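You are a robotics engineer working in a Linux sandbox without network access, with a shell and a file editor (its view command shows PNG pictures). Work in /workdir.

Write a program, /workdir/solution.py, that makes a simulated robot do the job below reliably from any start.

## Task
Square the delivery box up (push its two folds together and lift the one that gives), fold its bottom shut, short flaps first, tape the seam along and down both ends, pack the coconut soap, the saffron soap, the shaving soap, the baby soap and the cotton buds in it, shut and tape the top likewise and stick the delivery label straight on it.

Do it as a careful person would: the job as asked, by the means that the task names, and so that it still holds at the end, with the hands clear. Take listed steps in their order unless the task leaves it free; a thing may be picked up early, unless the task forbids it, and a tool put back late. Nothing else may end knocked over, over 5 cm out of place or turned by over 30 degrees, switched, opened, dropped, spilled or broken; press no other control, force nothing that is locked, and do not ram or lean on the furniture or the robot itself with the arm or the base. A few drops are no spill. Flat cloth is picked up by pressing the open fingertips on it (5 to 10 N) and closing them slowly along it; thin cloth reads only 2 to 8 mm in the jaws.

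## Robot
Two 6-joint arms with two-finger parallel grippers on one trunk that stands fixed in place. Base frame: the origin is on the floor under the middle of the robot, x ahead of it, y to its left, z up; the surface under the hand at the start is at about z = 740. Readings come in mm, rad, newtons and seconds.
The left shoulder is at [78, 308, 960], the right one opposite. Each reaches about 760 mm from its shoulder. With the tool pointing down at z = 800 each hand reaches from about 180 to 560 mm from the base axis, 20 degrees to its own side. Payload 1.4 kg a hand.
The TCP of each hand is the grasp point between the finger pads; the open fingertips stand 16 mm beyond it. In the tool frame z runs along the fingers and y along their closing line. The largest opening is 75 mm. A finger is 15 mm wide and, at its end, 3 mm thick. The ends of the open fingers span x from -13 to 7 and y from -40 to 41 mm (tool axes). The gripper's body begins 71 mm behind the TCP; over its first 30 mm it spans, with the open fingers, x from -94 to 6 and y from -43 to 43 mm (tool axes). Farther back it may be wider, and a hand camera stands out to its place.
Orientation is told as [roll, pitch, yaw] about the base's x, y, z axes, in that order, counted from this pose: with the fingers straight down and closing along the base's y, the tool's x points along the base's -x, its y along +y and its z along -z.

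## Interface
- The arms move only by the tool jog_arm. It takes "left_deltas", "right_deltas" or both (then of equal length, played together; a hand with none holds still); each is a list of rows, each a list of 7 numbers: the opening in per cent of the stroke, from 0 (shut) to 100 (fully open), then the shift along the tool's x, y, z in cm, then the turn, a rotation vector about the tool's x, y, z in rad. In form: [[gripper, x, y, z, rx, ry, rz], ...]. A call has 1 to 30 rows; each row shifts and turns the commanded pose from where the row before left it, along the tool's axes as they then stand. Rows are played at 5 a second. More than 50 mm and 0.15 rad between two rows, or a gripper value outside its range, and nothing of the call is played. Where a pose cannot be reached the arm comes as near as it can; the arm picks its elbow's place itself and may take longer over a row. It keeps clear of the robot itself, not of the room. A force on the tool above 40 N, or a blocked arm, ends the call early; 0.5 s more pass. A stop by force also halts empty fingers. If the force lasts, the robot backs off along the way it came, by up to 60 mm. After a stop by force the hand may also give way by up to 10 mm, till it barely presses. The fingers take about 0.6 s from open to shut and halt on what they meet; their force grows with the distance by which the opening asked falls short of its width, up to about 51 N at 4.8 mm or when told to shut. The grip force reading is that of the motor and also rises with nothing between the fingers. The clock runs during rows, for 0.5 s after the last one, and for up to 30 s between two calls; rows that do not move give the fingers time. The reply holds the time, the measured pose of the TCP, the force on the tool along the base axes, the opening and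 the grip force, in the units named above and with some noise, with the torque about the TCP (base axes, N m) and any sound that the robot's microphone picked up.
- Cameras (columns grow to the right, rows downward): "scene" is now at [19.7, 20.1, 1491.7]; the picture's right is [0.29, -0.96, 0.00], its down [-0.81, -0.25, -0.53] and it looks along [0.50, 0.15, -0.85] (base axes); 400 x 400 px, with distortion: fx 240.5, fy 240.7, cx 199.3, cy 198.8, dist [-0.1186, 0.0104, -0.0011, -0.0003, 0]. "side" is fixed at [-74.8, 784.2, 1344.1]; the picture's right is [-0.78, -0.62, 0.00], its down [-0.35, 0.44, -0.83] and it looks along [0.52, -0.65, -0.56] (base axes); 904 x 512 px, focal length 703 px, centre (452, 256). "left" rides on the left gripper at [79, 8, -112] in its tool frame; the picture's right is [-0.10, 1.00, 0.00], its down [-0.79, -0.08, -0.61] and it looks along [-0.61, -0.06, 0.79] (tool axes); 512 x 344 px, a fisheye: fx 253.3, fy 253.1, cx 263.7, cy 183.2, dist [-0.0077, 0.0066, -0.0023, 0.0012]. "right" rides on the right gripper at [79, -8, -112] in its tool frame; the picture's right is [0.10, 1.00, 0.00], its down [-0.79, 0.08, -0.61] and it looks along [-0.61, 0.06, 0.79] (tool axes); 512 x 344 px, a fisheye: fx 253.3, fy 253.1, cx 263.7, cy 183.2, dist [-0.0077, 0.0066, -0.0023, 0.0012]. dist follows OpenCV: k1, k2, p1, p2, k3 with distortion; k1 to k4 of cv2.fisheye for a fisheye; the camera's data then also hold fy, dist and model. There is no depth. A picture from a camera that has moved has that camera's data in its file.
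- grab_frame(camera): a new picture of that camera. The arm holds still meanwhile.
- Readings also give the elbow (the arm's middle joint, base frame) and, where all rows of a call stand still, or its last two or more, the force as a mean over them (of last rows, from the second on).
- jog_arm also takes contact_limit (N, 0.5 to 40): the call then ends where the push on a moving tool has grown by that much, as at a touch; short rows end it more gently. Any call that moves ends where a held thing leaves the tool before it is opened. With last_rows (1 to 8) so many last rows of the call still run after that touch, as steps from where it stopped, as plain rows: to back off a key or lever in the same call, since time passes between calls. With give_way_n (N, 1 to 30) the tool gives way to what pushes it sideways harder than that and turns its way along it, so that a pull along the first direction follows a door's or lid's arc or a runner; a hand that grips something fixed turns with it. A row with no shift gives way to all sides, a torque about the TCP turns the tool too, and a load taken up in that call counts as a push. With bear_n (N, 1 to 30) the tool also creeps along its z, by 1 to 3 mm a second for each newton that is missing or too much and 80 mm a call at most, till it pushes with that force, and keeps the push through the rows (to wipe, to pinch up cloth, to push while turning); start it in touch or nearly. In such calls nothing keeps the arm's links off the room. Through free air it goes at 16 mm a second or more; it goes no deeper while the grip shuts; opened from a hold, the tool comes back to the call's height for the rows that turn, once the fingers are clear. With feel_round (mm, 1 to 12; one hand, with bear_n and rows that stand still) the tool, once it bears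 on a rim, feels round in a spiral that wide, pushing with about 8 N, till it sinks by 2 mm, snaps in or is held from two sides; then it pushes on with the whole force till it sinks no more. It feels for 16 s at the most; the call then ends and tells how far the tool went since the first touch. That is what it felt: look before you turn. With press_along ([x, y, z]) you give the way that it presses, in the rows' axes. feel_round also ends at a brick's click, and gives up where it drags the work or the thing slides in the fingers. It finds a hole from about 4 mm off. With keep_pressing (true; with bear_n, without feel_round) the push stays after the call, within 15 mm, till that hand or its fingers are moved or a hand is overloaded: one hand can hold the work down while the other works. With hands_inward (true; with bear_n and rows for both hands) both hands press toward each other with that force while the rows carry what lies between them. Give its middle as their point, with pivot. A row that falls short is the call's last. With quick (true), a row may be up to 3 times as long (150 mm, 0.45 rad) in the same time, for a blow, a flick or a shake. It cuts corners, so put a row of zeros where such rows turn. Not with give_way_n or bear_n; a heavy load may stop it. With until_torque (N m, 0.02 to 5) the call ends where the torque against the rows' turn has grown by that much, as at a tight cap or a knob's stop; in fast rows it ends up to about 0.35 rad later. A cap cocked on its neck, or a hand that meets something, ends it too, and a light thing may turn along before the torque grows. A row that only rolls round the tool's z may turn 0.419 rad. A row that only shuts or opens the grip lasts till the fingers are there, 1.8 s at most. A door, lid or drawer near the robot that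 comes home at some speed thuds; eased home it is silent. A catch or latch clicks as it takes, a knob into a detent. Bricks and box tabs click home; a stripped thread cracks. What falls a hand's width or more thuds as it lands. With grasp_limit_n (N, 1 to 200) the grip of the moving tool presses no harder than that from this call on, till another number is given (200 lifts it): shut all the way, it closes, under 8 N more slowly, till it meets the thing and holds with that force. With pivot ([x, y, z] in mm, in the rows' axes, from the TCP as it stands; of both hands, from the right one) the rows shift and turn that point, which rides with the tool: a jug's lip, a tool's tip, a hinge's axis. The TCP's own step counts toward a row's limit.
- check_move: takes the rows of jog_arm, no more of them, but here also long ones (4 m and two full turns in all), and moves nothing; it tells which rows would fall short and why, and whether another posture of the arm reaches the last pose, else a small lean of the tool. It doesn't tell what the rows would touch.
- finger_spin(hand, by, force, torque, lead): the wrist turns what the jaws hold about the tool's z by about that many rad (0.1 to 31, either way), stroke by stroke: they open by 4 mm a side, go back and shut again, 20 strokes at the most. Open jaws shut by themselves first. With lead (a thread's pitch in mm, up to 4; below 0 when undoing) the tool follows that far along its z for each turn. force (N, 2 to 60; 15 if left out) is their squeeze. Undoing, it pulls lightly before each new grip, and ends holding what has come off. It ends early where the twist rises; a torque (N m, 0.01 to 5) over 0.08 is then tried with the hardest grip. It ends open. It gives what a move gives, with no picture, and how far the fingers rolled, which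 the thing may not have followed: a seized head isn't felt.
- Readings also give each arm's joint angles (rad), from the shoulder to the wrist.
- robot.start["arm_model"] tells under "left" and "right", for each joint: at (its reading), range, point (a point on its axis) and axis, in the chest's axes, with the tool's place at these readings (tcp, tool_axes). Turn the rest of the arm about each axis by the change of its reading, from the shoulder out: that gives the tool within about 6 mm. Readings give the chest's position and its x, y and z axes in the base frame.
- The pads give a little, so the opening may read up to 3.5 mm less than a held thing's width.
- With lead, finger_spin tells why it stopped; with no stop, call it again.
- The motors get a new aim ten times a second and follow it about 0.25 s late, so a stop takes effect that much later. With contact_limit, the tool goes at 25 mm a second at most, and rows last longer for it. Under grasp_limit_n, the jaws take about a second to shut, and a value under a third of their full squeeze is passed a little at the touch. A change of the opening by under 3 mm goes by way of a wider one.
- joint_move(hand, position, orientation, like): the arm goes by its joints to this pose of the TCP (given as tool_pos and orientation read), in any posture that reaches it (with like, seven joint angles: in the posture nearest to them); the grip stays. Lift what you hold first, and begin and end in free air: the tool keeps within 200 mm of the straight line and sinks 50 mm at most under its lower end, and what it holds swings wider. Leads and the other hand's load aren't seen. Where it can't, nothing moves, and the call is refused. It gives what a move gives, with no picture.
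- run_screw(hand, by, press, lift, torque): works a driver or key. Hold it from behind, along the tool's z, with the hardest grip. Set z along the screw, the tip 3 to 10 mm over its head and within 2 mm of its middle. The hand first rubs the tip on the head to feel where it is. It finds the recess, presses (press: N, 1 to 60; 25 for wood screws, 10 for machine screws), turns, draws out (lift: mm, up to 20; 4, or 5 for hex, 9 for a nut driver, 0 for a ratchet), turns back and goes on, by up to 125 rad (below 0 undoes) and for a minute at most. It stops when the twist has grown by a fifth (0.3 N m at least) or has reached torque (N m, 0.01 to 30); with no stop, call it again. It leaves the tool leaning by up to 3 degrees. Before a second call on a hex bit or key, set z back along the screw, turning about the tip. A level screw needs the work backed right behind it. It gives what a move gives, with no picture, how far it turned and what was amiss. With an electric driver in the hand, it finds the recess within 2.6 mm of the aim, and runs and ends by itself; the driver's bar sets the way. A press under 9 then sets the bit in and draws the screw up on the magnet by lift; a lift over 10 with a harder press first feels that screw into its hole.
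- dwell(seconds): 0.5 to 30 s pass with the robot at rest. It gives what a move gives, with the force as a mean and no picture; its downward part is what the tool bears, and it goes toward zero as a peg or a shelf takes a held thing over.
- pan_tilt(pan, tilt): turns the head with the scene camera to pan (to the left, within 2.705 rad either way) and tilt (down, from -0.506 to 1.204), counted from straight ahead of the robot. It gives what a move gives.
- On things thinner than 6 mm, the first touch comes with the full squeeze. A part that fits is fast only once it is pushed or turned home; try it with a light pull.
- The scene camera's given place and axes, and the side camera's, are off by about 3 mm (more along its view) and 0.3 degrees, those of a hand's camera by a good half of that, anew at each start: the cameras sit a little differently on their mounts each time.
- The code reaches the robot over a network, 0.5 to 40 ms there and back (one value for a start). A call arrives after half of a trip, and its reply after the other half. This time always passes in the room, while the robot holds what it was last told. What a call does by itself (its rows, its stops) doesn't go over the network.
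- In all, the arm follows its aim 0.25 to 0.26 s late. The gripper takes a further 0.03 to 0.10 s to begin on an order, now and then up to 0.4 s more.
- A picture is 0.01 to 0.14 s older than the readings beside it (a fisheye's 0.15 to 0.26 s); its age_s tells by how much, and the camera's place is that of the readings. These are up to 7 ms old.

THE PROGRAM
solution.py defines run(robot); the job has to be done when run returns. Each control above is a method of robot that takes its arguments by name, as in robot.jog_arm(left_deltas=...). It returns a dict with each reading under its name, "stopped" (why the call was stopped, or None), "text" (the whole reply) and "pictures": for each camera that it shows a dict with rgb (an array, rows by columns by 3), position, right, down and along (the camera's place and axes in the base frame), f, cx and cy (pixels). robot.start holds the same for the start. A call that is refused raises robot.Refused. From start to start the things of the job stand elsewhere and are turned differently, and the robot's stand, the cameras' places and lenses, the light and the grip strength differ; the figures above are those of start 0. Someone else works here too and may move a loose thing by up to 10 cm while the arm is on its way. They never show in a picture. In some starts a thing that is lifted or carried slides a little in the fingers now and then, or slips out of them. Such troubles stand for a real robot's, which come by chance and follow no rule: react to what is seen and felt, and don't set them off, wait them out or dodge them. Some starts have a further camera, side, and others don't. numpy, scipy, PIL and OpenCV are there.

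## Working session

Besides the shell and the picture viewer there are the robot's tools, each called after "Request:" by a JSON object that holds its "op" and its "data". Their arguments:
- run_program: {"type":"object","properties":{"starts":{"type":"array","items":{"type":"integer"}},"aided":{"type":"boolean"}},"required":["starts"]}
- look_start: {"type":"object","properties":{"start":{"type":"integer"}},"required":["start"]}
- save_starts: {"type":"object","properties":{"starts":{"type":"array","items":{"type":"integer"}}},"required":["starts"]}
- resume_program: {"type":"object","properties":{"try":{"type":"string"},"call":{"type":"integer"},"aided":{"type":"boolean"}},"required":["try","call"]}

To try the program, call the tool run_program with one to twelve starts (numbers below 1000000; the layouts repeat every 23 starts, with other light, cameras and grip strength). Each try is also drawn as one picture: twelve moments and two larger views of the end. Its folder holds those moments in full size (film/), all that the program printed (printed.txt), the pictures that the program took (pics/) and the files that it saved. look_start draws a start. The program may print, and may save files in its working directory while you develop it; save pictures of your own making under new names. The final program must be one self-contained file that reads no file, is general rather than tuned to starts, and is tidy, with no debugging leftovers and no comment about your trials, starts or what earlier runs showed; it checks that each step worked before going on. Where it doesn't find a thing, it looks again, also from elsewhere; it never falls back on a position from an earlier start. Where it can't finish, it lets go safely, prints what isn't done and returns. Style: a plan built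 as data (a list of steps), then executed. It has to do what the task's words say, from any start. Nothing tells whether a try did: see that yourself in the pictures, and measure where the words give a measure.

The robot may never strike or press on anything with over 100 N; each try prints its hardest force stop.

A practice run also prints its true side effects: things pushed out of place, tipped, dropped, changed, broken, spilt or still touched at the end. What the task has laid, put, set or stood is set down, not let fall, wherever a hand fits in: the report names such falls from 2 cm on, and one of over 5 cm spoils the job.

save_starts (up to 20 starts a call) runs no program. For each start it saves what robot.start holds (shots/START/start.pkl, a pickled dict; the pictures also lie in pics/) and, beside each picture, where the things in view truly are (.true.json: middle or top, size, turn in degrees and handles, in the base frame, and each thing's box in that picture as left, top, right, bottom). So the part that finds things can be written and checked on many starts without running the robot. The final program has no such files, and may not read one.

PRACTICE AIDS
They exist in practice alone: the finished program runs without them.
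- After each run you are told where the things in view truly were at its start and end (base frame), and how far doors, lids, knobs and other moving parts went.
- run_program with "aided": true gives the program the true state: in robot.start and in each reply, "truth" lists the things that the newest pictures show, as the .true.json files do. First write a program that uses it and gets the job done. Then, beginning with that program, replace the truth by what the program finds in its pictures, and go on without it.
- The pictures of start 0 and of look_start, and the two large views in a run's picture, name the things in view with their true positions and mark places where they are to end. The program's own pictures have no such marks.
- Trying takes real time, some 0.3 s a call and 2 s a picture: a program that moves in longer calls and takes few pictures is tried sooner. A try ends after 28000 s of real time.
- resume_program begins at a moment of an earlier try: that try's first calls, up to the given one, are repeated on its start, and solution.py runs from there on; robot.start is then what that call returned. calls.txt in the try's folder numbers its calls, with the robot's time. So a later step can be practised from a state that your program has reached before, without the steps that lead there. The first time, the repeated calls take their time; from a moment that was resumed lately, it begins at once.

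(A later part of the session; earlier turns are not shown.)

```bash
cd /workdir && cat src/j_tape.py
```

```text
from i_goods import *

# ----------------------------------------------------------------------------------------------
# Taping
# ----------------------------------------------------------------------------------------------

GUN_GRASP = GUN_LYING @ pose((-48, -17.5, -5), tool_axes(-Z, -Y))
GUN_WEIGHT, GUN_CENTRE, GUN_SAG = 3.9, vec(33, 3, 27), vec(0, 0, 5.5)
ROLLER, ROLLER_RADIUS = vec(141, -50, 29), 12.5
END, LID = LENGTH / 2 + CARD, HALF_HEIGHT["front"] + CARD / 2
FAR, TOP_FACE, NEAR = X, Z, -X
WALL_HIGH, WALL_LOW, WALL_RIPS = 38.0, 0.0, 3
SEAM_SPOTS = np.linspace(95, -94, 12)
TAPE_PER_RIP, ROLLER_PRESS, FLAP_PRESS = 17.0, 5.5, 14.0
FLANK = vec(7, 0, -8)


def rolling(F, grasp, face, place, press=0.0, out=0.0):
    """The aim that has the gun's roller on a face of the box, at a height on a wall or an x on the top."""
    spot = vec(place, 0, LID) if face is TOP_FACE else face * END + Z * place
    pitch = (np.interp(place, (20, 75), (86, 74)) if face is FAR else np.interp(spot[0], (-END, 15, END), (47, 86, 72))) * DEG
    gun = F @ pose(spot + GUN_SAG + face * (ROLLER_RADIUS + out), rot(Y, pitch) @ np.column_stack([X, Z, -Y])) @ pose(-ROLLER)
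    return Aim(gun @ grasp, -press * F[:3, :3] @ face, apply(inv(grasp), ROLLER))


def leaning(place, grasp, lean, loose):
    """The tool's pose when it leans about the handle, by `loose` against the gun and by the rest with it."""
    edge = vec(0, -math.copysign(63, lean), 0)
    return place @ turn_about(edge, X, lean - loose) @ grasp @ pose(R=rot(X, loose))


def moved(place, values):
    return shifted(place, (*values[:2], 0)) @ pose(R=rot(Z, values[2] * DEG))


def round_the_gun(job):
    """What stands about whenever the gun is taken: by then the box is ready for taping."""
    flaps = {(wall, end): 50 * DEG * (end == BOTTOM) * (1 + 0.7 * (wall in WALLS[1::2])) for wall, end in FLAPS}
    return job.blocks(["table", "gun", "box", *job.packed]) + Box(job.stations["taping"], SQUARE, flaps).blocks


def gun_lean(job, place, grasp=GUN_GRASP, most=None, blocks=None):
    """The ease of taking the gun square there, and how far the hand leans about the handle for it."""
    def score(lean):
        T = leaning(place, grasp, lean, lean)
        poses = [T, T @ pose((0, 0, -45)), job.above("right", T, 85), leaning(place, grasp, lean, 0)]
        return min(6, job.ease("right", poses, blocks, 48, touched=FIXED["table"])) - 2 * abs(lean), lean

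    blocks = blocks or round_the_gun(job)
    return max(score(lean * DEG) for lean in range(-20, (most or job.steepest_lean) + 1, 2))


def resting_place(job):
    """The gun's own place or, where the hand would lean too far there, the nearest free one where it need not."""
    def score(values, floor):
        T, lean, cost = moved(job.gun_home, values), values[3] * DEG, np.linalg.norm(values * (1, 1, 4, 0)) / 25 + values[3] / 10
        points, midway = apply(T, body), apply(moved(job.gun_home, values / 2), body)
        room = min(8, block_distance(blocks, points).min() - 12, block_distance(goods + blocks[:1], points).min() - 35,
                   job.spare(points).min() + 15, block_distance(blocks, midway).min())
        poses = [leaning(T, GUN_GRASP, lean, loose) @ pose((0, 0, back)) for loose in (lean, 0) for back in (0, -45, -85)]
        return min(room, job.ease("right", poses, blocks, 48, None, floor + cost, FIXED["table"])) - cost

    if gun_lean(job, job.gun_home)[0] > 0:
        return job.gun_home
    blocks, body = round_the_gun(job) + job.box.blocks, lattice(KINDS["gun"].solid, 30)
    goods = [part for name in GOODS if name in job.places for part in job.things[name]]
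    ease, values = best_choice(score, (-170, -90, -25, 10), (0, 120, 25, job.steepest_lean - 3), [(-60, 0, 0, 26)], 600)
    job.note("rest", ease, values)
    return moved(job.gun_home, values)


def slide_gun(job, goal, slack):
    """Takes the handle across its corners, the hand leaning far, and slides the gun to about `slack` from the goal."""
    def grasp(values):
        along, lean, pitch = values[:3]
        return shifted(GUN_GRASP, (along, 0, 5)) @ pose(R=rot(X, lean * DEG) @ rot(Y, pitch * DEG)) @ pose((0, -4, -6))

    def score(values, floor):
        poses = [place @ grasp(values) for place in (job.places["gun"], moved(goal, values[3:]))]
        poses += [blend(*poses, 0.5)] + [job.above("right", T, back) for T in poses for back in (40, 85)]
        ease = job.ease("right", poses, job.blocks(["gun", "table"]), 56, None, floor, FIXED["table"])
        cost = np.abs(values) @ (0.02, 0.05, 0.05, 0.05, 0.05, 0.2) + max(0, np.hypot(*values[3:5]) - slack) / 2
        return min(10, ease, 3 * ease) - cost

    def choose():
        ease, values = best_choice(score, (-85, 36, -35, -50, -30, -slack / 2), (0, 64, 35, 50, 30, slack / 2),
                                   [(0, 48, 0, 0, 0, 0), (-80, 55, 0, 0, 0, 0)], 800)
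        job.note("slide", ease, values)
        return "right", grasp(values), 56, moved(goal, values[3:])

    arm, place = job.arms["right"], reach_for_gun(job, choose)[1]
    job.grip(right=0)
    if arm.gap < 18:
        raise Trouble("the fingers missed the tape gun's handle")
    start, end = arm.aim.pose, place @ inv(job.places.pop("gun")) @ arm.aim.pose
    for share in [*np.linspace(0, 1, int(apart(start, end)[0] / 15) + 2)[1:], 1]:
        job.feel(most=GENTLE, right=shifted(blend(start, end, share), 2 * Z))
    job.follow(right=arm.tool())
    leave_gun(job, place, 56)


def draw_gun_near(job):
    """Slides the gun to its resting place if it cannot be taken square where it lies."""
    for _ in range(3):
        if "gun" not in job.places:
            look_anew(job, "gun")
        ease = gun_lean(job, job.places["gun"])[0]
        goal = job.places["gun"] if ease > 0 else resting_place(job)
        if gun_lean(job, goal)[0] < ease + 3:
            return
        slide_gun(job, goal, 0)


def reach_for_gun(job, choose):
    """The gun's own place is where it lies when the fingers first come round it."""
    untouched = job.places.get("gun") is job.gun_home and not job.gun_used
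    choice = reach_for(job, "gun", choose)
    job.gun_home, job.gun_used = job.places["gun"] if untouched else job.gun_home, True
    return choice


def leave_gun(job, place, gap):
    job.grip(right=gap)
    job.put("gun", place)
    job.follow(right=[job.above("right", job.arms["right"].aim.pose, back) for back in (40, 85)])
    job.grip(right=STROKE)
    still_there(job, "right", "gun")
    if "gun" not in job.places:
        look_anew(job, "gun")


def take_gun(job):
    """Grips the gun's handle; the gun comes round square to the jaws as they shut."""
    def choose():
        ease, lean = gun_lean(job, job.places["gun"])
        job.note("gun lean", ease, lean / DEG)
        if ease < -7:
            raise Trouble("the tape gun lies out of reach")
        return "right", GUN_GRASP @ pose(R=rot(X, lean)), 48

    if "right" in job.held:
        return
    draw_gun_near(job)
    arm = job.arms["right"]
    reach_for_gun(job, choose)
    job.grip(right=0)
    job.note("gun gap", arm.gap)
    if not 18 < arm.gap < 27:
        job.steepest_lean = max(24, job.steepest_lean - 4)
        raise Trouble("the tape gun's handle does not sit square in the fingers")
    hold(job, "right", "gun", GUN_GRASP, GUN_WEIGHT, GUN_CENTRE)
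    job.follow(right=[job.above("right", arm.aim.pose, rise, Z) for rise in (15, 100)])


def lay_gun_down(job):
    """Stands the gun on its edge, and lets it roll flat between the loosening jaws."""
    if "right" not in job.held:
        return
    arm, grasp = job.arms["right"], job.held["right"][1]
    balls, arm.carried = arm.carried, None
    place = resting_place(job)
    lean = gun_lean(job, place, grasp, 40)[1]
    arm.carried = balls
    on_edge = leaning(place, grasp, lean, 0)
    job.travel(right=job.above("right", on_edge, 90, Z))
    job.arrive(right=shifted(on_edge, 3 * Z))
    arm.carry()
    job.follow(right=on_edge)
    del job.held["right"]
    for loose in np.linspace(0, lean, int(abs(lean) / (14 * DEG)) + 1)[1:]:
        job.open_to(right=22 * math.cos(loose) + 26 * abs(math.sin(loose)))
        job.follow(4, right=leaning(place, grasp, lean, loose))
    leave_gun(job, place, 48)


def put_gun_back(job):
    lay_gun_down(job)
    for _ in range(4):
        if "gun" not in job.places:
            look_anew(job, "gun")
        if max(vec(*apart(job.places["gun"], job.gun_home)) / (36, 20 * DEG)) < 1:
            return
        if gun_lean(job, job.gun_home)[0] > 0:
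            take_gun(job)
            lay_gun_down(job)
        else:
            slide_gun(job, job.gun_home, 22)
    raise Trouble("the tape gun is not back in its place")


def backing(F, values, out=0.0, force=0.0):
    """The aim that has the shut fingertips high on the near wall; values are the hand's yaw, lean and roll."""
    R = aimed(*values * DEG)
    reach = ((FINGER_BALLS[:2, :3] - TIP) @ R[0] + FINGER_BALLS[:2, 3]).max()
    return tip_at(apply(F, (-END - reach - out, 0, 35)), F[:3, :3] @ R, force * F[:3, 0])


def holding_flaps(F, values, out=0.0, force=0.0):
    """The aim that has a fingertip on each long flap; values are the place along the seam, the yaw and the lean."""
    spot = (values[0], 0, LID + 2.4 * out + 7 * math.sin(values[2] * DEG))
    return tip_at(apply(F, spot), F[:3, :3] @ aimed(*values[1:] * DEG), -force * Z)


def hooking(F, values, out=0.0, force=0.0):
    """The aim that has the shut fingers' flank on the far edge; values are the hand's pitch, tilt and roll."""
    R = F[:3, :3] @ rot(Y, -values[0] * DEG)
    T = pose(apply(F, (END - 2.6, 0, LID - 2.4)) + out * R[:, 0], R @ rot(X, -values[1] * DEG) @ aimed(0, 0, values[2] * DEG))
    return Aim(T @ pose(-FLANK), -R[:, 0] * force / math.cos(values[0] * DEG), FLANK)


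def plan_helper(job, gun_aims, family, low, high, gap, force):
    """The best of a family of aims for the left hand, which keep clear of the right arm with the gun."""
    F, blocks, beside = job.box.frame(), job.blocks(["box"]), job.arms["right"].swept([aim.pose for aim in gun_aims])
    box = job.box.changed(flaps={(wall, job.box.upper_end): SQUARE for wall in WALLS if family is holding_flaps})

    def score(values, floor):
        aims = [family(F, values, 0, force), family(F, values, 25)]
        return min(job.ease("left", aims, blocks, gap, beside, floor), 36 + 2 * job.ease("left", aims[:1], box.blocks, gap))

    ease, values = best_choice(score, low, high, tries=200, enough=25)
    job.note("helper", ease, values)
    if ease < 0:
        raise Trouble("the left hand has no room to steady the box")
    job.open_to(left=gap)
    return lambda *arguments: family(F, values, *arguments)


def roll_along(job, F, grasp, start, end):
    """Rolls the tape on along the seam and lifts the roller; returns how many of the rips due were not heard."""
    def step(x, press, out=0.0):
        job.feel(right=rolling(F, grasp, TOP_FACE, x, press, out))
        return apply(inv(F) @ arm.tool() @ inv(grasp), ROLLER)[0]

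    arm = job.arms["right"]
    job.rips, due = 0, 1 + round((start - end) / TAPE_PER_RIP)
    for _ in range(3):
        if abs(step(start, 0, 4) - start) < 2:
            break
    step(start, 2)
    for x in [*np.linspace(start, end, int((start - end) / 6) + 2), end - 1, end - 3]:
        reached = step(x, ROLLER_PRESS + job.failures)
        job.note("|", f"{reached:.0f}:{job.rips}")
        if job.rips >= due and reached < end + 10:
            step(reached, ROLLER_PRESS)
            break
    job.follow(8, right=[shifted(arm.aim.pose, rise * Z) for rise in (0, 60)])
    return max(0, due - job.rips)


def tape_wall(job, F, grasp, face, start, end, steady):
    """Rolls the tape on a wall in one stroke, and again if not all of its rips are heard."""
    most = 0
    for press in ROLLER_PRESS + vec(0, 0.8, 1.5):
        job.arrive(right=rolling(F, grasp, face, start, 0, 9), left=steady(0))
        job.rips = 0
        job.feel(right=rolling(F, grasp, face, start, 2), left=steady(0, 2))
        stroke = ((start, press), (end, press), (end, press), (end, 1), (end, 0, 16))
        job.follow(3, right=[rolling(F, grasp, face, *stage) for stage in stroke], left=[steady(0, stage[1]) for stage in stroke])
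        most = max(most, job.rips)
        job.note("|", "wall", job.rips)
        if most >= WALL_RIPS:
            break
    job.follow(6, left=steady(25))
    if most < WALL_RIPS - 1:
        raise Trouble("too little tape came off on the box's end")


def leave_the_seam(job):
    """Draws the left hand back to where it sees the seam and is out of the gun's way."""
    F = job.box.frame()
    job.stand_back("left", clear_of=[rolling(F, GUN_GRASP, TOP_FACE, x, 0, out).pose for x in (END, 0, -END) for out in (0, 60)])


def ready_to_tape(job):
    """Takes the gun if need be; returns the box's frame, the usual grasp shifted to where the roller is, and the views."""
    for _ in range(3):
        under_way = "right" in job.held and not job.failures
        take_gun(job)
        F, arm = job.box.frame(), job.arms["right"]
        if apart(arm.aim.pose, rolling(F, GUN_GRASP, TOP_FACE, 0).pose)[1] > 50 * DEG:
            job.travel(right=rolling(F, GUN_GRASP, TOP_FACE, 60, 0, 70))
        if not under_way:
            leave_the_seam(job)
        views = job.look("scene", *SIDE)
        job.see_box(views[:2], rigid=True)
        grasp = see_hold(job, "right", views)
        if apart(grasp, GUN_GRASP)[1] < 9 * DEG:
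            return job.box.frame(), shifted(GUN_GRASP, ROLLER - apply(GUN_GRASP @ inv(grasp), ROLLER)), views[:2]
        put_gun_back(job)
    raise Trouble("the tape gun does not stay straight in the fingers")


def tape_votes(job, views):
    """For each spot of the seam, how clearly it shows tape, which is warmer than the card beside it, or else glares."""
    gun = placed(job.arms["right"].tool() @ inv(job.held["right"][1]), KINDS["gun"].solid)
    points = apply(job.box.frame(), [[(x, y, LID) for y in (-42, -11, 11, 42)] for x in SEAM_SPOTS])
    votes = np.zeros(len(SEAM_SPOTS))
    for view in views:
        pixels, behind = view.project(points), view.covered([(T, half + 10) for T, half in gun])
        shown = view.usable(pixels) & (sample(behind.astype(np.float32), pixels) < 0.5)
        tints = sample(cv2.blur(view.tints, (3, 3)), pixels)
        if shown[:, ::3].any():
            warmth, _, lightness = np.moveaxis(tints - np.median(tints[:, ::3][shown[:, ::3]], 0), -1, 0)
            votes += (np.tanh((np.maximum(np.abs(warmth), lightness) - 0.07) / 0.05) * shown)[:, 1:3].sum(1)
    job.note("tape", votes)
    return votes


def tape_far_end(job):
    """Lays the tape up the far wall, with the left fingertips behind the near wall."""
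    F, grasp, _ = ready_to_tape(job)
    gun_aims = [rolling(F, grasp, FAR, z) for z in (WALL_LOW, WALL_HIGH)]
    steady = plan_helper(job, gun_aims, backing, (-70, 30, -90), (10, 75, 90), 0, ROLLER_PRESS)
    job.travel(right=rolling(F, grasp, FAR, WALL_HIGH, 0, 18), left=steady(25))
    tape_wall(job, F, grasp, FAR, WALL_LOW, WALL_HIGH + 2, steady)


def tape_flaps_shut(job):
    """Lays the tape on the seam's far part, while the left hand holds the flaps shut."""
    F, grasp, _ = ready_to_tape(job)
    gun_aims = [rolling(F, grasp, TOP_FACE, x) for x in (END, 20)]
    steady = plan_helper(job, gun_aims, holding_flaps, (-65, -30, 15), (-45, 0, 45), 56, FLAP_PRESS)
    job.travel(right=rolling(F, grasp, FAR, LID + 10, 0, 16), left=steady(25))
    for out, gap in ((16, 56), (12, 56), (8, 56), (5, 40), (2, 26)):
        job.open_to(left=gap)
        job.feel(left=steady(out), right=rolling(F, grasp, FAR, LID + 22 - out / 2, 0, 12))
    job.feel(left=steady(0, FLAP_PRESS + job.failures))
    job.note("flaps held", -job.arms["left"].shortfall(), job.arms["left"].push(), job.arms["left"].lag())
    job.feel(12, right=rolling(F, grasp, TOP_FACE, SEAM_SPOTS[0] + 3, 0, 9))
    missed = roll_along(job, F, grasp, SEAM_SPOTS[0], SEAM_SPOTS[4])
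    job.follow(left=[steady(0), steady(25)])
    if missed > 2:
        raise Trouble("too little tape came off on the flaps")
    job.put_box(job.box.changed(flaps={(wall, job.box.upper_end): SQUARE for wall in WALLS}))
    leave_the_seam(job)


def tape_seam(job):
    """Rolls the tape on wherever the seam does not show any, and again wherever it still shows bare."""
    for least in (0.3, -0.6, -0.6, -0.6):
        F, grasp, views = ready_to_tape(job)
        bare = SEAM_SPOTS[tape_votes(job, views) < least]
        if not len(bare):
            return
        start = min(bare[0] + 3, SEAM_SPOTS[0])
        job.travel(right=rolling(F, grasp, TOP_FACE, start, 0, 30))
        job.feel(right=rolling(F, grasp, TOP_FACE, start, 0, 14))
        roll_along(job, F, grasp, start, bare[-1])
    raise Trouble("the seam still shows bare")


def tape_near_end(job):
    """Lays the tape down the near wall, with the left fingers' flank on the far edge, and tears it off."""
    F, grasp, _ = ready_to_tape(job)
    gun_aims = [job.arms["right"].aim, rolling(F, grasp, NEAR, WALL_HIGH), rolling(F, grasp, NEAR, WALL_LOW)]
    steady = plan_helper(job, gun_aims, hooking, (15, -10, -30), (45, 55, 30), 0, ROLLER_PRESS)
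    job.travel(right=rolling(F, grasp, NEAR, LID + 40, 0, 14), left=steady(25))
    job.feel(12, right=rolling(F, grasp, NEAR, LID + 20, 0, 12))
    tape_wall(job, F, grasp, NEAR, WALL_HIGH, WALL_LOW, steady)
    leave_the_seam(job)
    job.follow(right=rolling(F, grasp, NEAR, 105, 0, 30))
```

```bash
cd /workdir && cat dev/go.sh dev/sum.sh dev/st.sh dev/build.py; cat dev/drv.py
```

```text
#!/bin/bash
# usage: go.sh 'drive args'
cat > /workdir/solution.py <<EOF
import sys; sys.path.insert(0,'/workdir/dev')
sys.modules.pop('drv',None)
from drv import *
def run(robot): drive(robot,$1)
EOF
#!/bin/bash
# sum.sh RUN : troubles of each start
for d in /workdir/runs/$1_start*; do echo "== $(basename $d)"; awk '/^STEP/{s=$2; last=$0} /TROUBLE|FAILED|  ! /{ if($0!~/heard: snap/) print "s" s $0} END{print last}' $d/log.txt | cut -c1-${2:-190} | head -${3:-12}; done
st () 
{ 
    awk -v a="STEP $2 " -v b="STEP $(($2+1)) " 'index($0,a)==1{p=1} index($0,b)==1{p=0} p' runs/${R:-092}_start$1/log.txt | head -${3:-14} | cut -c1-${4:-330}
}
"""concatenates src/*.py into a self-contained program: build.py [out]"""
import glob,re,ast,sys,collections
parts=[]
for f in sorted(glob.glob('/workdir/src/?_*.py')):
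    s=re.sub(r'^from \w_\w+ import \*\n','',open(f).read(),flags=re.M); L=s.split('\n'); drop=set()
    for n in ast.walk(ast.parse(s)):
        if isinstance(n,ast.Expr) and isinstance(n.value,ast.Call) and getattr(n.value.func,'attr','')=='note': drop|=set(range(n.lineno-1,n.end_lineno))
        if isinstance(n,ast.FunctionDef) and n.name=='note': drop|=set(range(n.lineno-1,n.end_lineno+1))
    parts.append('\n'.join(l for i,l in enumerate(L) if i not in drop).strip('\n'))
s='\n\n\n'.join(parts)+'\n'; t=ast.parse(s)
open(sys.argv[1] if len(sys.argv)>1 else '/workdir/solution.py','w').write(s)
used=collections.Counter(n.id for n in ast.walk(t) if isinstance(n,ast.Name) and isinstance(n.ctx,ast.Load))+collections.Counter(n.attr for n in ast.walk(t) if isinstance(n,ast.Attribute) and isinstance(n.ctx,ast.Load))
names=[n.name for n in ast.walk(t) if isinstance(n,(ast.FunctionDef,ast.ClassDef))]+[x.id for n in t.body if isinstance(n,ast.Assign) for g in n.targets for x in ast.walk(g) if isinstance(x,ast.Name)]+[a.asname or a.name for n in t.body if isinstance(n,(ast.Import,ast.ImportFrom)) for a in n.names]
import builtins
bound={n.id for n in ast.walk(t) if isinstance(n,ast.Name) and not isinstance(n.ctx,ast.Load)}|{n.arg for n in ast.walk(t) if isinstance(n,ast.arg)}|set(names)|set(dir(builtins))|{n.name for n in ast.walk(t) if isinstance(n,ast.ExceptHandler)}
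import symtable
def walk(tb):
    for y in tb.get_symbols():
        if tb.get_name()!='top' and y.is_global() and y.is_referenced() and y.get_name() not in names and not hasattr(builtins,y.get_name()): yield tb.get_name()+':'+y.get_name()
    for c in tb.get_children(): yield from walk(c)
print(s.count('\n'),'lines; unused',[n for n in names if not used[n] and n not in('run','__init__')],'undefined',list(walk(symtable.symtable(s,'s','exec'))),'long',sum(len(l)>132 for l in s.split('\n')))
"""development driver: logging, checkpoints, comparison with the truth"""
import sys,os,pickle,time,traceback,glob; sys.path.insert(0,'/workdir/src')
for m in [m for m in sys.modules if m[1:2]=='_' and m[0].isalpha()]: del sys.modules[m]
from l_plan import *
import l_plan
def fmt(w):
    if isinstance(w,np.ndarray):
        if w.shape==(4,4): return '<%.0f %.0f %.0f>'%(*w[:2,3],heading(w[:3,0])/DEG)
        return '['+' '.join(fmt(x) for x in w)+']'
    if isinstance(w,(list,tuple)): return '('+' '.join(fmt(x) for x in w)+')'
    if isinstance(w,dict): return fmt(list(w.values()))
    if isinstance(w,(float,np.floating)): return ('%.0f' if abs(w)>=10 else '%.1f' if abs(w)>=1 else '%.2f')%w
    return str(w)
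def say(*w): print(*map(fmt,w),flush=True)
def log(*w): open('log.txt','a').write(('' if w[0]=='|' else '\n')+' '.join(map(fmt,w))+' ')
def slim(v):
    import copy; v=copy.copy(v); v.tints=None; return v
def fat(v):
    l=np.log(cv2.GaussianBlur(v.rgb.astype(np.float32),(0,0),0.8)+10); r,g,b=l[...,0],l[...,1],l[...,2]
    v.tints=np.dstack([r-b,g-(r+b)/2,l.mean(2)])-v.bench.astype(np.float32); return v
class XJob(Job):
    n=0; t=0
    def call(s,control,**kw):
        r=Job.call(s,control,**kw); s.n+=1; s.t=r.get('t',s.t)
        if control!='grab_frame' and control!='dwell': s.truth={}
        for t in r.get('truth',[]) if control=='grab_frame' else []: s.truth[t['name']]=t
        odd=[l for l in r['text'].split('\n') if not l.startswith(('t:','left_','right_','chest','head','taken','stops so far')) and 'joints allow' not in l and l.replace('rip','').strip(', ')!='heard:']
        if len(odd)==1 and 'snap' in odd[0] and not r['stopped']: log('|',odd[0][7:].replace('rip','r').replace('snap','S').replace(', ',''))
        elif odd or r['stopped']: log('  !',s.n,control,str(r['stopped'] or odd)[:260].split('; the comm')[0])
        return r
    def look(s,*c):
        V=Job.look(s,*c)
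        if s.keep: pickle.dump(([slim(v) for v in V],s.dump()),open(f'views{s.n}.pkl','wb'))
        return V
    def dump(s): return {k:v for k,v in s.__dict__.items() if k not in('robot','clutter','ground','spare_map','feel')}
    def note(s,*w):
        if w[0]=='|': return log(*w)
        if w[0]=='box': w=(w[0],w[1],np.r_[w[2][:2],w[2][2:]/DEG].round().astype(int))
        if w[0]=='TROUBLE': w+=(' '.join(f'{f.name}:{f.lineno}' for f in traceback.extract_tb(w[1].__traceback__)[1:]),)
        log('  ',s.n,*w)
    def put_box(s,box):
        Job.put_box(s,box); T=s.truth; e=[]; fl=[]
        for k,(M,h) in box.parts.items():
            n='delivery box'+('' if k=='front' else f' {k} wall' if isinstance(k,str) else f' {k[0]} {"bottom" if k[1]>0 else "top"} flap')
            if n in T and 'centre' in T[n]:
                if isinstance(k,str): e.append(M[:3,3]-T[n]['centre'])
                elif k[1]==box.upper_end and abs(T[n].get('now',0))>2: fl.append('%s=%.0f'%(k[0][0],T[n]['now']))
        if e and 'off' not in s.__dict__: s.off=np.mean(e,0)*(1,1,0)
        if e or fl: log('|','err',*([max(e-s.off,key=np.linalg.norm).round().astype(int)] if e else []),*fl,*['c=%.0f'%T[n]['now'] for n in T if n.endswith(('right wall','left wall')) and 'now' in T[n]][:1])
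    def put(s,name,P):
        Job.put(s,name,P); t=s.truth.get({'gun':'red tape gun','feeder':'delivery label'}.get(name,name))
        if t: log('|','err',(P[:2,3]-t['centre'][:2]-getattr(s,'off',Z)[:2]).round().astype(int),round(wrap(heading(P[:3,0])/DEG-t['yaw'],90)))
def drive(robot,ck=None,last=99,keep=False,hook=None,tries=1):
    job=XJob(robot); job.truth={}; first=0
    if ck:
        first=ck[1]; d=pickle.load(open(sorted(glob.glob(f'/workdir/runs/{ck[0]}*'))[0]+f'/ck{first}.pkl','rb')); job.__dict__.update(d); job.things.update(FIXED)
        if 't' in robot.start:
            for a in job.arms.values(): a.read(robot.start)
    job.keep=keep; i=first-1
    if hook: hook(job)
    for i,(name,step,*args) in list(enumerate(PLAN))[first:last+1]:
        pickle.dump({k:v for k,v in job.__dict__.items() if k not in('robot','feel')},open(f'ck{i}.pkl','wb')); log(f'STEP {i} call {job.n} t {job.t:.0f}:',name); t=time.process_time()
        try:
            attempt(job,step,args,tries)
        except Exception as e:
            tb=traceback.extract_tb(e.__traceback__); m=f'FAILED step {i} call {job.n}: {e!r} '+' '.join(f'{f.name}:{f.lineno}' for f in tb[1:]); log(m); say(m if not isinstance(e,Trouble) else m[:24]); return job
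        log('   cpu',time.process_time()-t)
    pickle.dump({k:v for k,v in job.__dict__.items() if k not in('robot','feel')},open(f'ck{i+1}.pkl','wb')); log(f'STEP {i+1} call {job.n} t {job.t:.0f}: end'); say('done',job.n,job.t)
    return job
def at_view(robot,run,n):
    "the job as it was at that look"
    D=f'/workdir/runs/{run}'; job=XJob(robot); job.__dict__.update(pickle.load(open(sorted(glob.glob(D+'/ck*.pkl'),key=os.path.getmtime)[-1],'rb'))); job.__dict__.update(pickle.load(open(f'{D}/views{n}.pkl','rb'))[1]); job.truth={}; job.keep=False; return job
def why(job,hand,poses,blocks,gap=None,beside=None,floor=0,touched=()):
    a=job.arms[hand]; out=[]
    for T in poses:
        q,m=a.posture_for(T.pose if isinstance(T,Aim) else T); c,r=a.body(q,gap); c=c[0]
        jm=np.minimum(q-JOINT_LOW,JOINT_HIGH-q); o=[(100*m,'q%d'%(jm.argmin()+1) if jm.min()<=m+1e-2 else 'reach')]
        ids={id(b):n for n,B in job.things.items() for b in B}
        ds=[(block_distance([b],c)-r,ids.get(id(b),'?')) for b in blocks]+[(job.clutter(c)-r,'clutter')]
        if touched: ds.append((np.where(np.arange(len(r))<2*len(FINGER_BALLS),99,block_distance(touched,c)+10-r),'touched'))
        if beside is not None: ds.append(((cdist(c,beside[0].reshape(-1,3))-beside[1]).min(1)-10-r,'arm'))
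        o+=[(d.min(),f'{n}/{d.argmin()}') for d,n in ds]; out.append('%.0f:%s'%min(o))
    return hand[0]+' '+' '.join(out)
def explain(job,mod):
    "after each best_choice in mod, tell what limits the best"
    def bc(score,*a,**k):
        r=best_choice(score,*a,**k); e=job.ease; o=[]
        job.ease=lambda *a,**k:(o.append(why(job,*a,**k)),e(*a,**k))[1]; score(r[1],-np.inf); del job.ease
        if r[0]<3: log('      why',r[0],r[1],' | '.join(o))
        return r
    mod.best_choice=bc
def spy(job):
    "after each feel with the gun, log the truth"
    f=job.feel
    def feel(*a,**k):
        f(*a,**k)
        if 'right' not in k or 'right' not in job.held: return
        r=job.robot.grab_frame(camera='scene'); job.n+=1; T={t['name']:t for t in r['truth']}; g=T.get('red tape gun'); A=job.arms['right']; aim=A.aim
        ws=[T[n]['centre'] for n in ('delivery box','delivery box back wall') if n in T]; c=np.mean(ws,0)
        F=job.box.frame(); ro=apply(inv(F),apply(A.tool(),aim.at))
        al=unit(aim.push) if aim.push.any() else None
        log('     spy kin',ro.round(0),'foot',g and g['foot_top_z'][0]-c[2]+12.5,'gun',g and vec(*g['centre'])-c,g and g['tilt'],'box',c,T['delivery box']['yaw'],T['delivery box']['tilt'],'F',A.push(aim.at,al),'L',job.arms['left'].push())
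    job.__dict__['feel']=feel
    XJob.__getstate__=lambda s:{k:v for k,v in s.__dict__.items() if k!='feel'}
def lags(job):
    "after each feel with the gun, log lags"
    f=job.feel
    def feel(*a,**k):
        try: f(*a,**k)
        finally:
            if 'right' in k and 'right' in job.held:
                A=job.arms['right']; aim=k['right']; F=job.box.frame()
                if isinstance(aim,Aim): log('     at',apply(inv(F),apply(A.tool(),aim.at)),'aim',apply(inv(F),apply(aim.pose,aim.at)),'p',np.linalg.norm(aim.push),'lag',A.lag(),apart(A.command,A.reading),'trim',A.aim.trim,'F',A.push(aim.at),'L',-job.arms['left'].shortfall())
    job.__dict__['feel']=feel
```

```bash
cd /workdir && cat src/d_rig.py
```

```text
from c_body import *

# ----------------------------------------------------------------------------------------------
# Moving the soft arms
# ----------------------------------------------------------------------------------------------

TIP = vec(0, 0, 16)
STROKE = 75.0
FULL_GRIP = 200
SOFTNESS = 1 / vec(90, 90, 90, 10, 10, 9)
UNREAD_FLEX = vec(0.11, 0.11, 0.11, 0.035, 0.035, 0.035)
FRICTION = vec(0.6, 0.6, 0.6, 0.06, 0.06, 0.06)
FIRM, GENTLE = vec(7, 7, 7, 2.2, 2.2, 2), vec(2.2, 2.2, 2.2, 0.9, 0.9, 0.7)
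MOST_LAG = vec(122, 0.48)
TALLEST = 185.0
FIXED = {
    "table": [block(np.eye(4), (0, -1500, 500), (1500, 1500, TABLE))],
    "trunk": [block(np.eye(4), (-75, -440, 790), (173, 440, 868)), block(np.eye(4), (-90, -50, 890), (15, 50, 1560))],
}


class Trouble(Exception):
    """A step did not go as it should."""


class Stopped(Trouble):
    """A move ended early."""


class Aim:
    """Where the tool is truly to be, and the force with which its point `at` is to push there."""

    trim = np.zeros(6)

    def __init__(self, T, push=(0, 0, 0), at=TIP, trim=trim):
        self.pose, self.push, self.at, self.trim = T, np.asarray(push, float), at, trim

    def toward(self, other, s):
        return Aim(blend(self.pose, other.pose, s), self.push + s * (other.push - self.push),
                   other.at if other.push.any() else self.at, self.trim + s * (other.trim - self.trim))


def tip_at(point, R, push=(0, 0, 0)):
    return Aim(pose(point, R) @ pose(-TIP), push)


def droop(posture):
    """How far the hand's own weight bends the wrist beyond what its motors read."""
    pitch = posture[1] + posture[2] + posture[3] - math.pi / 2
    sideways = math.sin(pitch) * math.sin(posture[4])
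    return vec(0, 0, 0, 0.42 * math.tanh(3 * math.cos(pitch)), -0.27 * math.tanh(3 * sideways), 0) * DEG


class Arm:
    """One arm: its errors, its load and what it was last told."""

    def __init__(self, hand, reply):
        self.hand = hand
        self.zeros, self.stand, self.camera_seat = np.zeros(6), np.eye(4), np.eye(4)
        self.weight, self.weight_at, self.carried = 0.0, np.zeros(3), None
        self.read(reply)
        self.command, self.opening, self.aim = self.reading, self.gap, Aim(self.reading)

    def read(self, reply):
        turn = Rotation.from_euler("xyz", reply[self.hand + "_orientation"]).as_matrix()
        self.reading = pose(reply[self.hand + "_tool_pos"], turn @ DOWN)
        self.gap = min(STROKE, max(0.0, reply[self.hand + "_finger_gap"]))
        self.angles = [float(angle) for angle in reply[self.hand + "_joint angles"]]

    def carry(self, weight=0.0, at=(0, 0, 0), balls=None):
        self.weight, self.weight_at, self.carried = weight, vec(*at), balls

    def body(self, postures, gap=None, bare=False):
        balls = hand_balls(max(self.gap, self.opening) if gap is None else gap, None if bare else self.carried)
        centres, radii = arm_balls(self.hand, postures, balls)
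        return apply(self.stand, centres), radii

    def swept(self, poses):
        centres, radii = self.body(np.array([self.posture_for(T)[0] for T in poses]))
        return centres.reshape(-1, 3), np.tile(radii, len(poses))

    def posture_for(self, T):
        posture, margin = inverse(self.hand, inv(self.stand) @ T)
        return posture - droop(posture), margin

    def pose_for(self, posture):
        return self.stand @ forward(self.hand, posture + droop(posture))

    def lag(self):
        return inverse(self.hand, self.command)[0] - inverse(self.hand, self.reading)[0]

    def posture(self):
        return inverse(self.hand, self.reading)[0] + self.zeros - UNREAD_FLEX * self.lag()

    def tool(self):
        return self.pose_for(self.posture())

    def tip(self):
        return apply(self.tool(), TIP)

    def shortfall(self):
        return apply(self.aim.pose, TIP) - self.tip()

    def levers(self, posture, at):
        """Joint torques for each newton along the base axes at a point of the tool."""
        T, points, axes, _ = chain(self.hand, posture)
        return np.cross(axes, apply(T, at) - points) / 1000

    def order(self, aim):
        """The command that brings the tool to the aim."""
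        posture, margin = self.posture_for(aim.pose)
        if margin < -0.03:
            raise Trouble(f"the {self.hand} hand cannot reach {aim.pose[:3, 3].round()}")
        torque = aim.trim.copy()
        if aim.push.any():
            torque += self.levers(posture, aim.at) @ aim.push
        if self.weight:
            torque += self.levers(posture, self.weight_at)[:, 2] * self.weight
        told = posture - self.zeros + SOFTNESS * (1 + UNREAD_FLEX) * torque
        return forward(self.hand, np.clip(told, COMMAND_LOW, COMMAND_HIGH))

    def ease_of_pushing(self, aim):
        """A push is told as a pose beyond the aim, which must not lie too far off, nor in the robot's trunk."""
        told = self.order(aim)
        centres, radii = arm_balls(self.hand, inverse(self.hand, told)[0], hand_balls(STROKE / 2))
        lag = vec(*apart(told, self.order(Aim(aim.pose)))) / (1 + UNREAD_FLEX.mean())
        return min(150 * (1 - (lag / MOST_LAG).max()), (block_distance(FIXED["trunk"], centres) - radii).min())

    def torques(self):
        """What the joints bear beyond the load, from how far they give way."""
        return self.lag() / SOFTNESS - self.levers(self.posture(), self.weight_at)[:, 2] * self.weight

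    def push(self, at=TIP, along=None):
        """The likeliest force with which the tool pushes, mainly along a direction where one is known."""
        spread = 900 * np.eye(3) if along is None else 900 * np.outer(along, along) + 0.5 * np.eye(3)
        levers = self.levers(self.posture(), at)
        return spread @ levers.T @ np.linalg.solve(levers @ spread @ levers.T + np.diag(FRICTION ** 2), self.torques())

    def trimmed(self, aim, most):
        """The aim, with the torques added that now hold the tool off its course."""
        trim, pressing = self.torques(), aim if aim.push.any() else self.aim
        if pressing.push.any():
            along = unit(pressing.push)
            trim = trim - self.levers(self.posture(), pressing.at) @ along * (self.push(pressing.at, along) @ along)
        return Aim(aim.pose, aim.push, aim.at, trim / max(1, np.abs(trim / most).max()))


COMMAND_LOW = np.maximum(JOINT_LOW + 0.004, vec(-9, -9, 0.3, -9, -9, -9))
COMMAND_HIGH = JOINT_HIGH - 0.004


class Rig:
    """The robot, with moves that keep clear of the known things."""

    def __init__(self, robot):
        self.robot = robot
        self.arms = {hand: Arm(hand, robot.start) for hand in SIDE}
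        self.things = dict(FIXED)
        self.ground = None
        self.random = np.random.default_rng(0)

    def call(self, control, **arguments):
        reply = getattr(self.robot, control)(**arguments)
        if "t" in reply:
            for arm in self.arms.values():
                arm.read(reply)
        return reply

    def wait(self, seconds):
        self.call("dwell", seconds=seconds)

    def play(self, tracks, **options):
        """Plays, for each hand, a list of (aim, command) pairs, one to a row."""
        count = max(len(track) for track in tracks.values())
        for first in range(0, count, 30):
            rows = {}
            for hand, track in tracks.items():
                arm, rows[hand + "_deltas"] = self.arms[hand], []
                for index in range(first, min(count, first + 30)):
                    arm.aim, command = track[min(index, len(track) - 1)]
                    change, arm.command = inv(arm.command) @ command, command
                    row = np.r_[100 * arm.opening / STROKE, change[:3, 3] / 10, rotvec(change)]
                    rows[hand + "_deltas"].append(row.tolist())
            reply = self.call("jog_arm", **rows, **options)
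            if reply["stopped"] or "out of reach" in reply["text"]:
                for hand in tracks:
                    self._stay(hand)
                raise Stopped(reply["stopped"] or "a hand could not go all the way")

    def _stay(self, hand):
        """Makes the measured pose the commanded one, so that the next rows start from a known pose."""
        arm = self.arms[hand]
        arm.command = arm.reading
        turn = Rotation.from_matrix(arm.reading[:3, :3] @ DOWN).as_euler("xyz")
        with contextlib.suppress(self.robot.Refused):
            self.call("joint_move", hand=hand, position=arm.reading[:3, 3].tolist(), orientation=turn.tolist(), like=arm.angles)
        arm.aim = Aim(arm.tool())

    def follow(self, step=10.0, turn=0.1, **ways):
        """Both hands go straight from aim to aim, in step with each other."""
        ways = {hand: [a if isinstance(a, Aim) else Aim(a) for a in (way if isinstance(way, list) else [way])]
                for hand, way in ways.items()}
        tracks = {hand: [(self.arms[hand].aim, self.arms[hand].command)] for hand in ways}
        for index in range(max(len(way) for way in ways.values())):
            legs = {hand: (tracks[hand][-1][0], way[min(index, len(way) - 1)]) for hand, way in ways.items()}
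            rows = 1.0
            for hand, (start, end) in legs.items():
                far, wide = apart(start.pose, end.pose)
                told_far, told_wide = apart(tracks[hand][-1][1], self.arms[hand].order(end))
                rows = max(rows, far / step, wide / turn, told_far / max(step, 15), told_wide / 0.12)
            rows = math.ceil(rows - 0.05)
            for row in range(1, rows + 1):
                self._add_row(tracks, {hand: start.toward(end, row / rows) for hand, (start, end) in legs.items()})
        self.play({hand: track[1:] for hand, track in tracks.items()})

    def feel(self, step=6.0, most=FIRM, **aims):
        """One short move that makes up for whatever held the hands back before it."""
        aims = {hand: aim if isinstance(aim, Aim) else Aim(aim) for hand, aim in aims.items()}
        self.follow(step, **{hand: self.arms[hand].trimmed(aim, most) for hand, aim in aims.items()})

    def arrive(self, step=8.0, within=1.2, **aims):
        """Goes straight to the aims, and makes up for the joints' friction till the fingertips are there."""
        before = {hand: self.arms[hand].aim for hand in aims}
        self.follow(step, **aims)
        if any(np.linalg.norm(self.arms[hand].shortfall()) > 25 for hand in aims):
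            self.follow(step, **before)
            raise Trouble("something holds a hand back")
        for _ in range(2):
            if any(np.linalg.norm(self.arms[hand].shortfall()) > within for hand in aims):
                self.feel(most=GENTLE, **aims)

    def _add_row(self, tracks, aims):
        orders = {hand: (tracks[hand][-1][1], self.arms[hand].order(aim)) for hand, aim in aims.items()}
        parts = int(max((vec(*apart(*pair)) / (48, 0.145)).max() for pair in orders.values())) + 1
        for hand, (before, after) in orders.items():
            tracks[hand] += [(aims[hand], blend(before, after, (part + 1) / parts)) for part in range(parts)]

    def open_to(self, **gaps):
        """Sets the openings that the fingers take on during the next move."""
        for hand, gap in gaps.items():
            self.arms[hand].opening = gap

    def grip(self, limit=FULL_GRIP, **gaps):
        self.open_to(**gaps)
        self.play({hand: [(self.arms[hand].aim, self.arms[hand].command)] for hand in gaps}, grasp_limit_n=limit)

    def blocks(self, without=()):
        return [b for name, blocks in self.things.items() if name not in without for b in blocks]

    def clutter(self, points):
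        """Distance to the things that are not the job's; till the bench is mapped, they may stand anywhere."""
        return self.ground.clutter(points) if self.ground else points[..., 2] - (TABLE + TALLEST)

    def other(self, hand):
        return self.arms["left" if hand == "right" else "right"]

    def room(self, hand, postures, blocks, beside=None, gap=None, touched=()):
        """Clearance of each ball in each posture; the fingers alone may meet the touched blocks."""
        centres, radii = self.arms[hand].body(postures, gap)
        room = np.minimum(block_distance(blocks, centres), self.clutter(centres))
        links = sum(len(balls) for balls in ARM_BALLS.values())
        room[:, :-links] = np.minimum(room[:, :-links], shoulder_distance(hand, centres[:, 4 - links], centres[:, :-links]))
        if touched:
            rest = slice(2 * len(FINGER_BALLS), None)
            room[:, rest] = np.minimum(room[:, rest], block_distance(touched, centres[:, rest]) + 10)
        if beside is not None:
            distances = cdist(centres.reshape(-1, 3), beside[0].reshape(-1, 3)) - beside[1]
            room = np.minimum(room, distances.min(1).reshape(room.shape) - 10)
        return room - radii

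    def ease(self, hand, poses, blocks, gap=None, beside=None, floor=-np.inf, touched=()):
        """How comfortably the poses are reached: the least of clearance (mm) and joint margin (0.01 rad)."""
        postures, worst = [], np.inf
        for T in poses:
            posture, margin = self.arms[hand].posture_for(T.pose if isinstance(T, Aim) else T)
            postures.append(posture)
            worst = min(worst, 100 * margin, 500 * margin - 4)
            if isinstance(T, Aim) and T.push.any() and margin > 0:
                worst = min(worst, self.arms[hand].ease_of_pushing(T))
            if worst <= floor:
                return worst
        return min(worst, self.room(hand, np.array(postures), blocks, beside, gap, touched).min())

    def route(self, hand, goal, beside, margin=18.0):
        """Postures that lead to the goal clear of everything."""
        arm, blocks = self.arms[hand], self.blocks()
        ends = np.array([arm.posture_for(arm.aim.pose)[0], goal])
        end_room, end_centres = self.room(hand, ends, blocks, beside), arm.body(ends)[0]

        def free(a, b):
            postures = np.linspace(a, b, int(np.abs((b - a) * JOINT_SWEEP).sum() / 14) + 2)
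            for some in (postures[2::5], postures):
                if len(some):
                    gone = np.linalg.norm(arm.body(some)[0][:, None] - end_centres, axis=-1)
                    needed = np.minimum(margin, (end_room - 3 + 0.12 * gone).min(1))
                    if wrist_radius(some).min() < 70 or (self.room(hand, some, blocks, beside) < needed).any():
                        return False
            return True

        path = self._search(*ends, free)
        if path is None:
            raise Trouble(f"no free way for the {hand} arm")
        for _ in range(25 if len(path) > 2 else 0):
            first, last = sorted(self.random.uniform(0, len(path) - 1, 2))
            a, b = (path[int(s)] + s % 1 * (path[int(s) + 1] - path[int(s)]) for s in (first, last))
            if int(first) < int(last) and free(a, b):
                path = path[:int(first) + 1] + [a, b] + path[int(last) + 1:]
        return path

    def _search(self, start, goal, free):
        """Grows a tree of postures from either end till the two join."""
        if free(start, goal):
            return [start, goal]
        trees = [[[start]], [[goal]]]
        for attempt in range(1500):
            tree, facing = trees[attempt % 2], trees[1 - attempt % 2]
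            spread = vec(0.4, 0.5, 0.5, 0.6, 0.5, 0.6) * self.random.uniform(0.2, 1 + attempt / 300)
            target = start + self.random.uniform() * (goal - start) + spread * self.random.normal(size=6)
            target = np.clip(target, COMMAND_LOW + 0.12, COMMAND_HIGH - 0.12)
            branch = min(tree, key=lambda path: np.linalg.norm((path[-1] - target) * JOINT_SWEEP))
            far = np.linalg.norm((branch[-1] - target) * JOINT_SWEEP)
            target = branch[-1] + (target - branch[-1]) * min(1, self.random.uniform(40, 250) / far)
            if free(branch[-1], target):
                tree.append(branch + [target])
                nearest = min(facing, key=lambda path: np.linalg.norm((path[-1] - target) * JOINT_SWEEP))
                if free(target, nearest[-1]):
                    return (tree[-1] + nearest[::-1])[::1 - 2 * (attempt % 2)]
        return None

    def travel(self, step=40.0, **goals):
        """Takes the hands to their goals through free air, both at once where their ways are apart."""
        standing = {hand: arm.posture() for hand, arm in self.arms.items()}
        paths = {}
        for hand, goal in goals.items():
            arm, other = self.arms[hand], self.other(hand)
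            posture, margin = arm.posture_for(goal.pose if isinstance(goal, Aim) else goal)
            if margin < -0.03:
                raise Trouble(f"the {hand} hand cannot reach its goal")
            paths[hand] = self._paced(arm, self.route(hand, posture, other.body(standing[other.hand])), step)
            standing[hand] = posture
        groups = [[hand] for hand in paths]
        if len(paths) == 2:
            rows = np.arange(max(len(path) for path in paths.values()))
            (a, ra), (b, rb) = (self.arms[h].body(p[np.minimum(rows, len(p) - 1)]) for h, p in paths.items())
            if min((cdist(p, q) - ra[:, None] - rb).min() for p, q in zip(a, b)) > 50:
                groups = [list(paths)]
        for group in groups:
            self.follow(48, 0.145, **{hand: [self.arms[hand].pose_for(q) for q in paths[hand]] for hand in group})

    @staticmethod
    def _paced(arm, path, step):
        """One posture for each row along the path, with a gentle start and end."""
        fine = np.vstack([np.linspace(a, b, 12, endpoint=False) for a, b in zip(path, path[1:])] + [path[-1]])
        poses = [arm.pose_for(q) for q in fine]
        costs = [max(vec(*apart(a, b)) / (step, 0.12 * step / 40)) for a, b in zip(poses, poses[1:])]
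        costs = np.r_[0, np.cumsum(np.maximum(costs, np.abs(np.diff(fine, axis=0)).max(1) / 0.2))]
        speeds = np.r_[0.5, np.ones(math.ceil(max(0, costs[-1] - 1.4))), 0.6, 0.3]
        marks = np.cumsum(speeds) / speeds.sum() * costs[-1]
        return np.column_stack([np.interp(marks, costs, joint) for joint in fine.T])


JOINT_SWEEP = vec(450, 450, 400, 250, 180, 100)


def best_choice(score, low, high, seeds=(), tries=400, enough=np.inf):
    """The values between low and high that score best: a random search that narrows round the leaders."""
    random, low, high = np.random.default_rng(0), vec(*low), vec(*high)
    leaders = []
    for attempt in range(tries):
        if attempt < len(seeds):
            values = np.clip(seeds[attempt], low, high)
        elif attempt < tries // 4:
            values = random.uniform(low, high)
        else:
            left = 1 - attempt / tries
            parent = leaders[int(random.uniform() * left * len(leaders))][1]
            spread = (high - low) * (0.03 + 0.25 * left) * random.uniform(0.2, 1)
            values = np.clip(parent + spread * random.normal(size=len(low)) * (random.uniform(size=len(low)) < 0.6), low, high)
        floor = leaders[-1][0] if len(leaders) == 8 else -np.inf
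        leaders = sorted(leaders + [(score(values, floor), values)], key=lambda leader: -leader[0])[:8]
        if leaders[0][0] >= enough:
            break
    return leaders[0]
```

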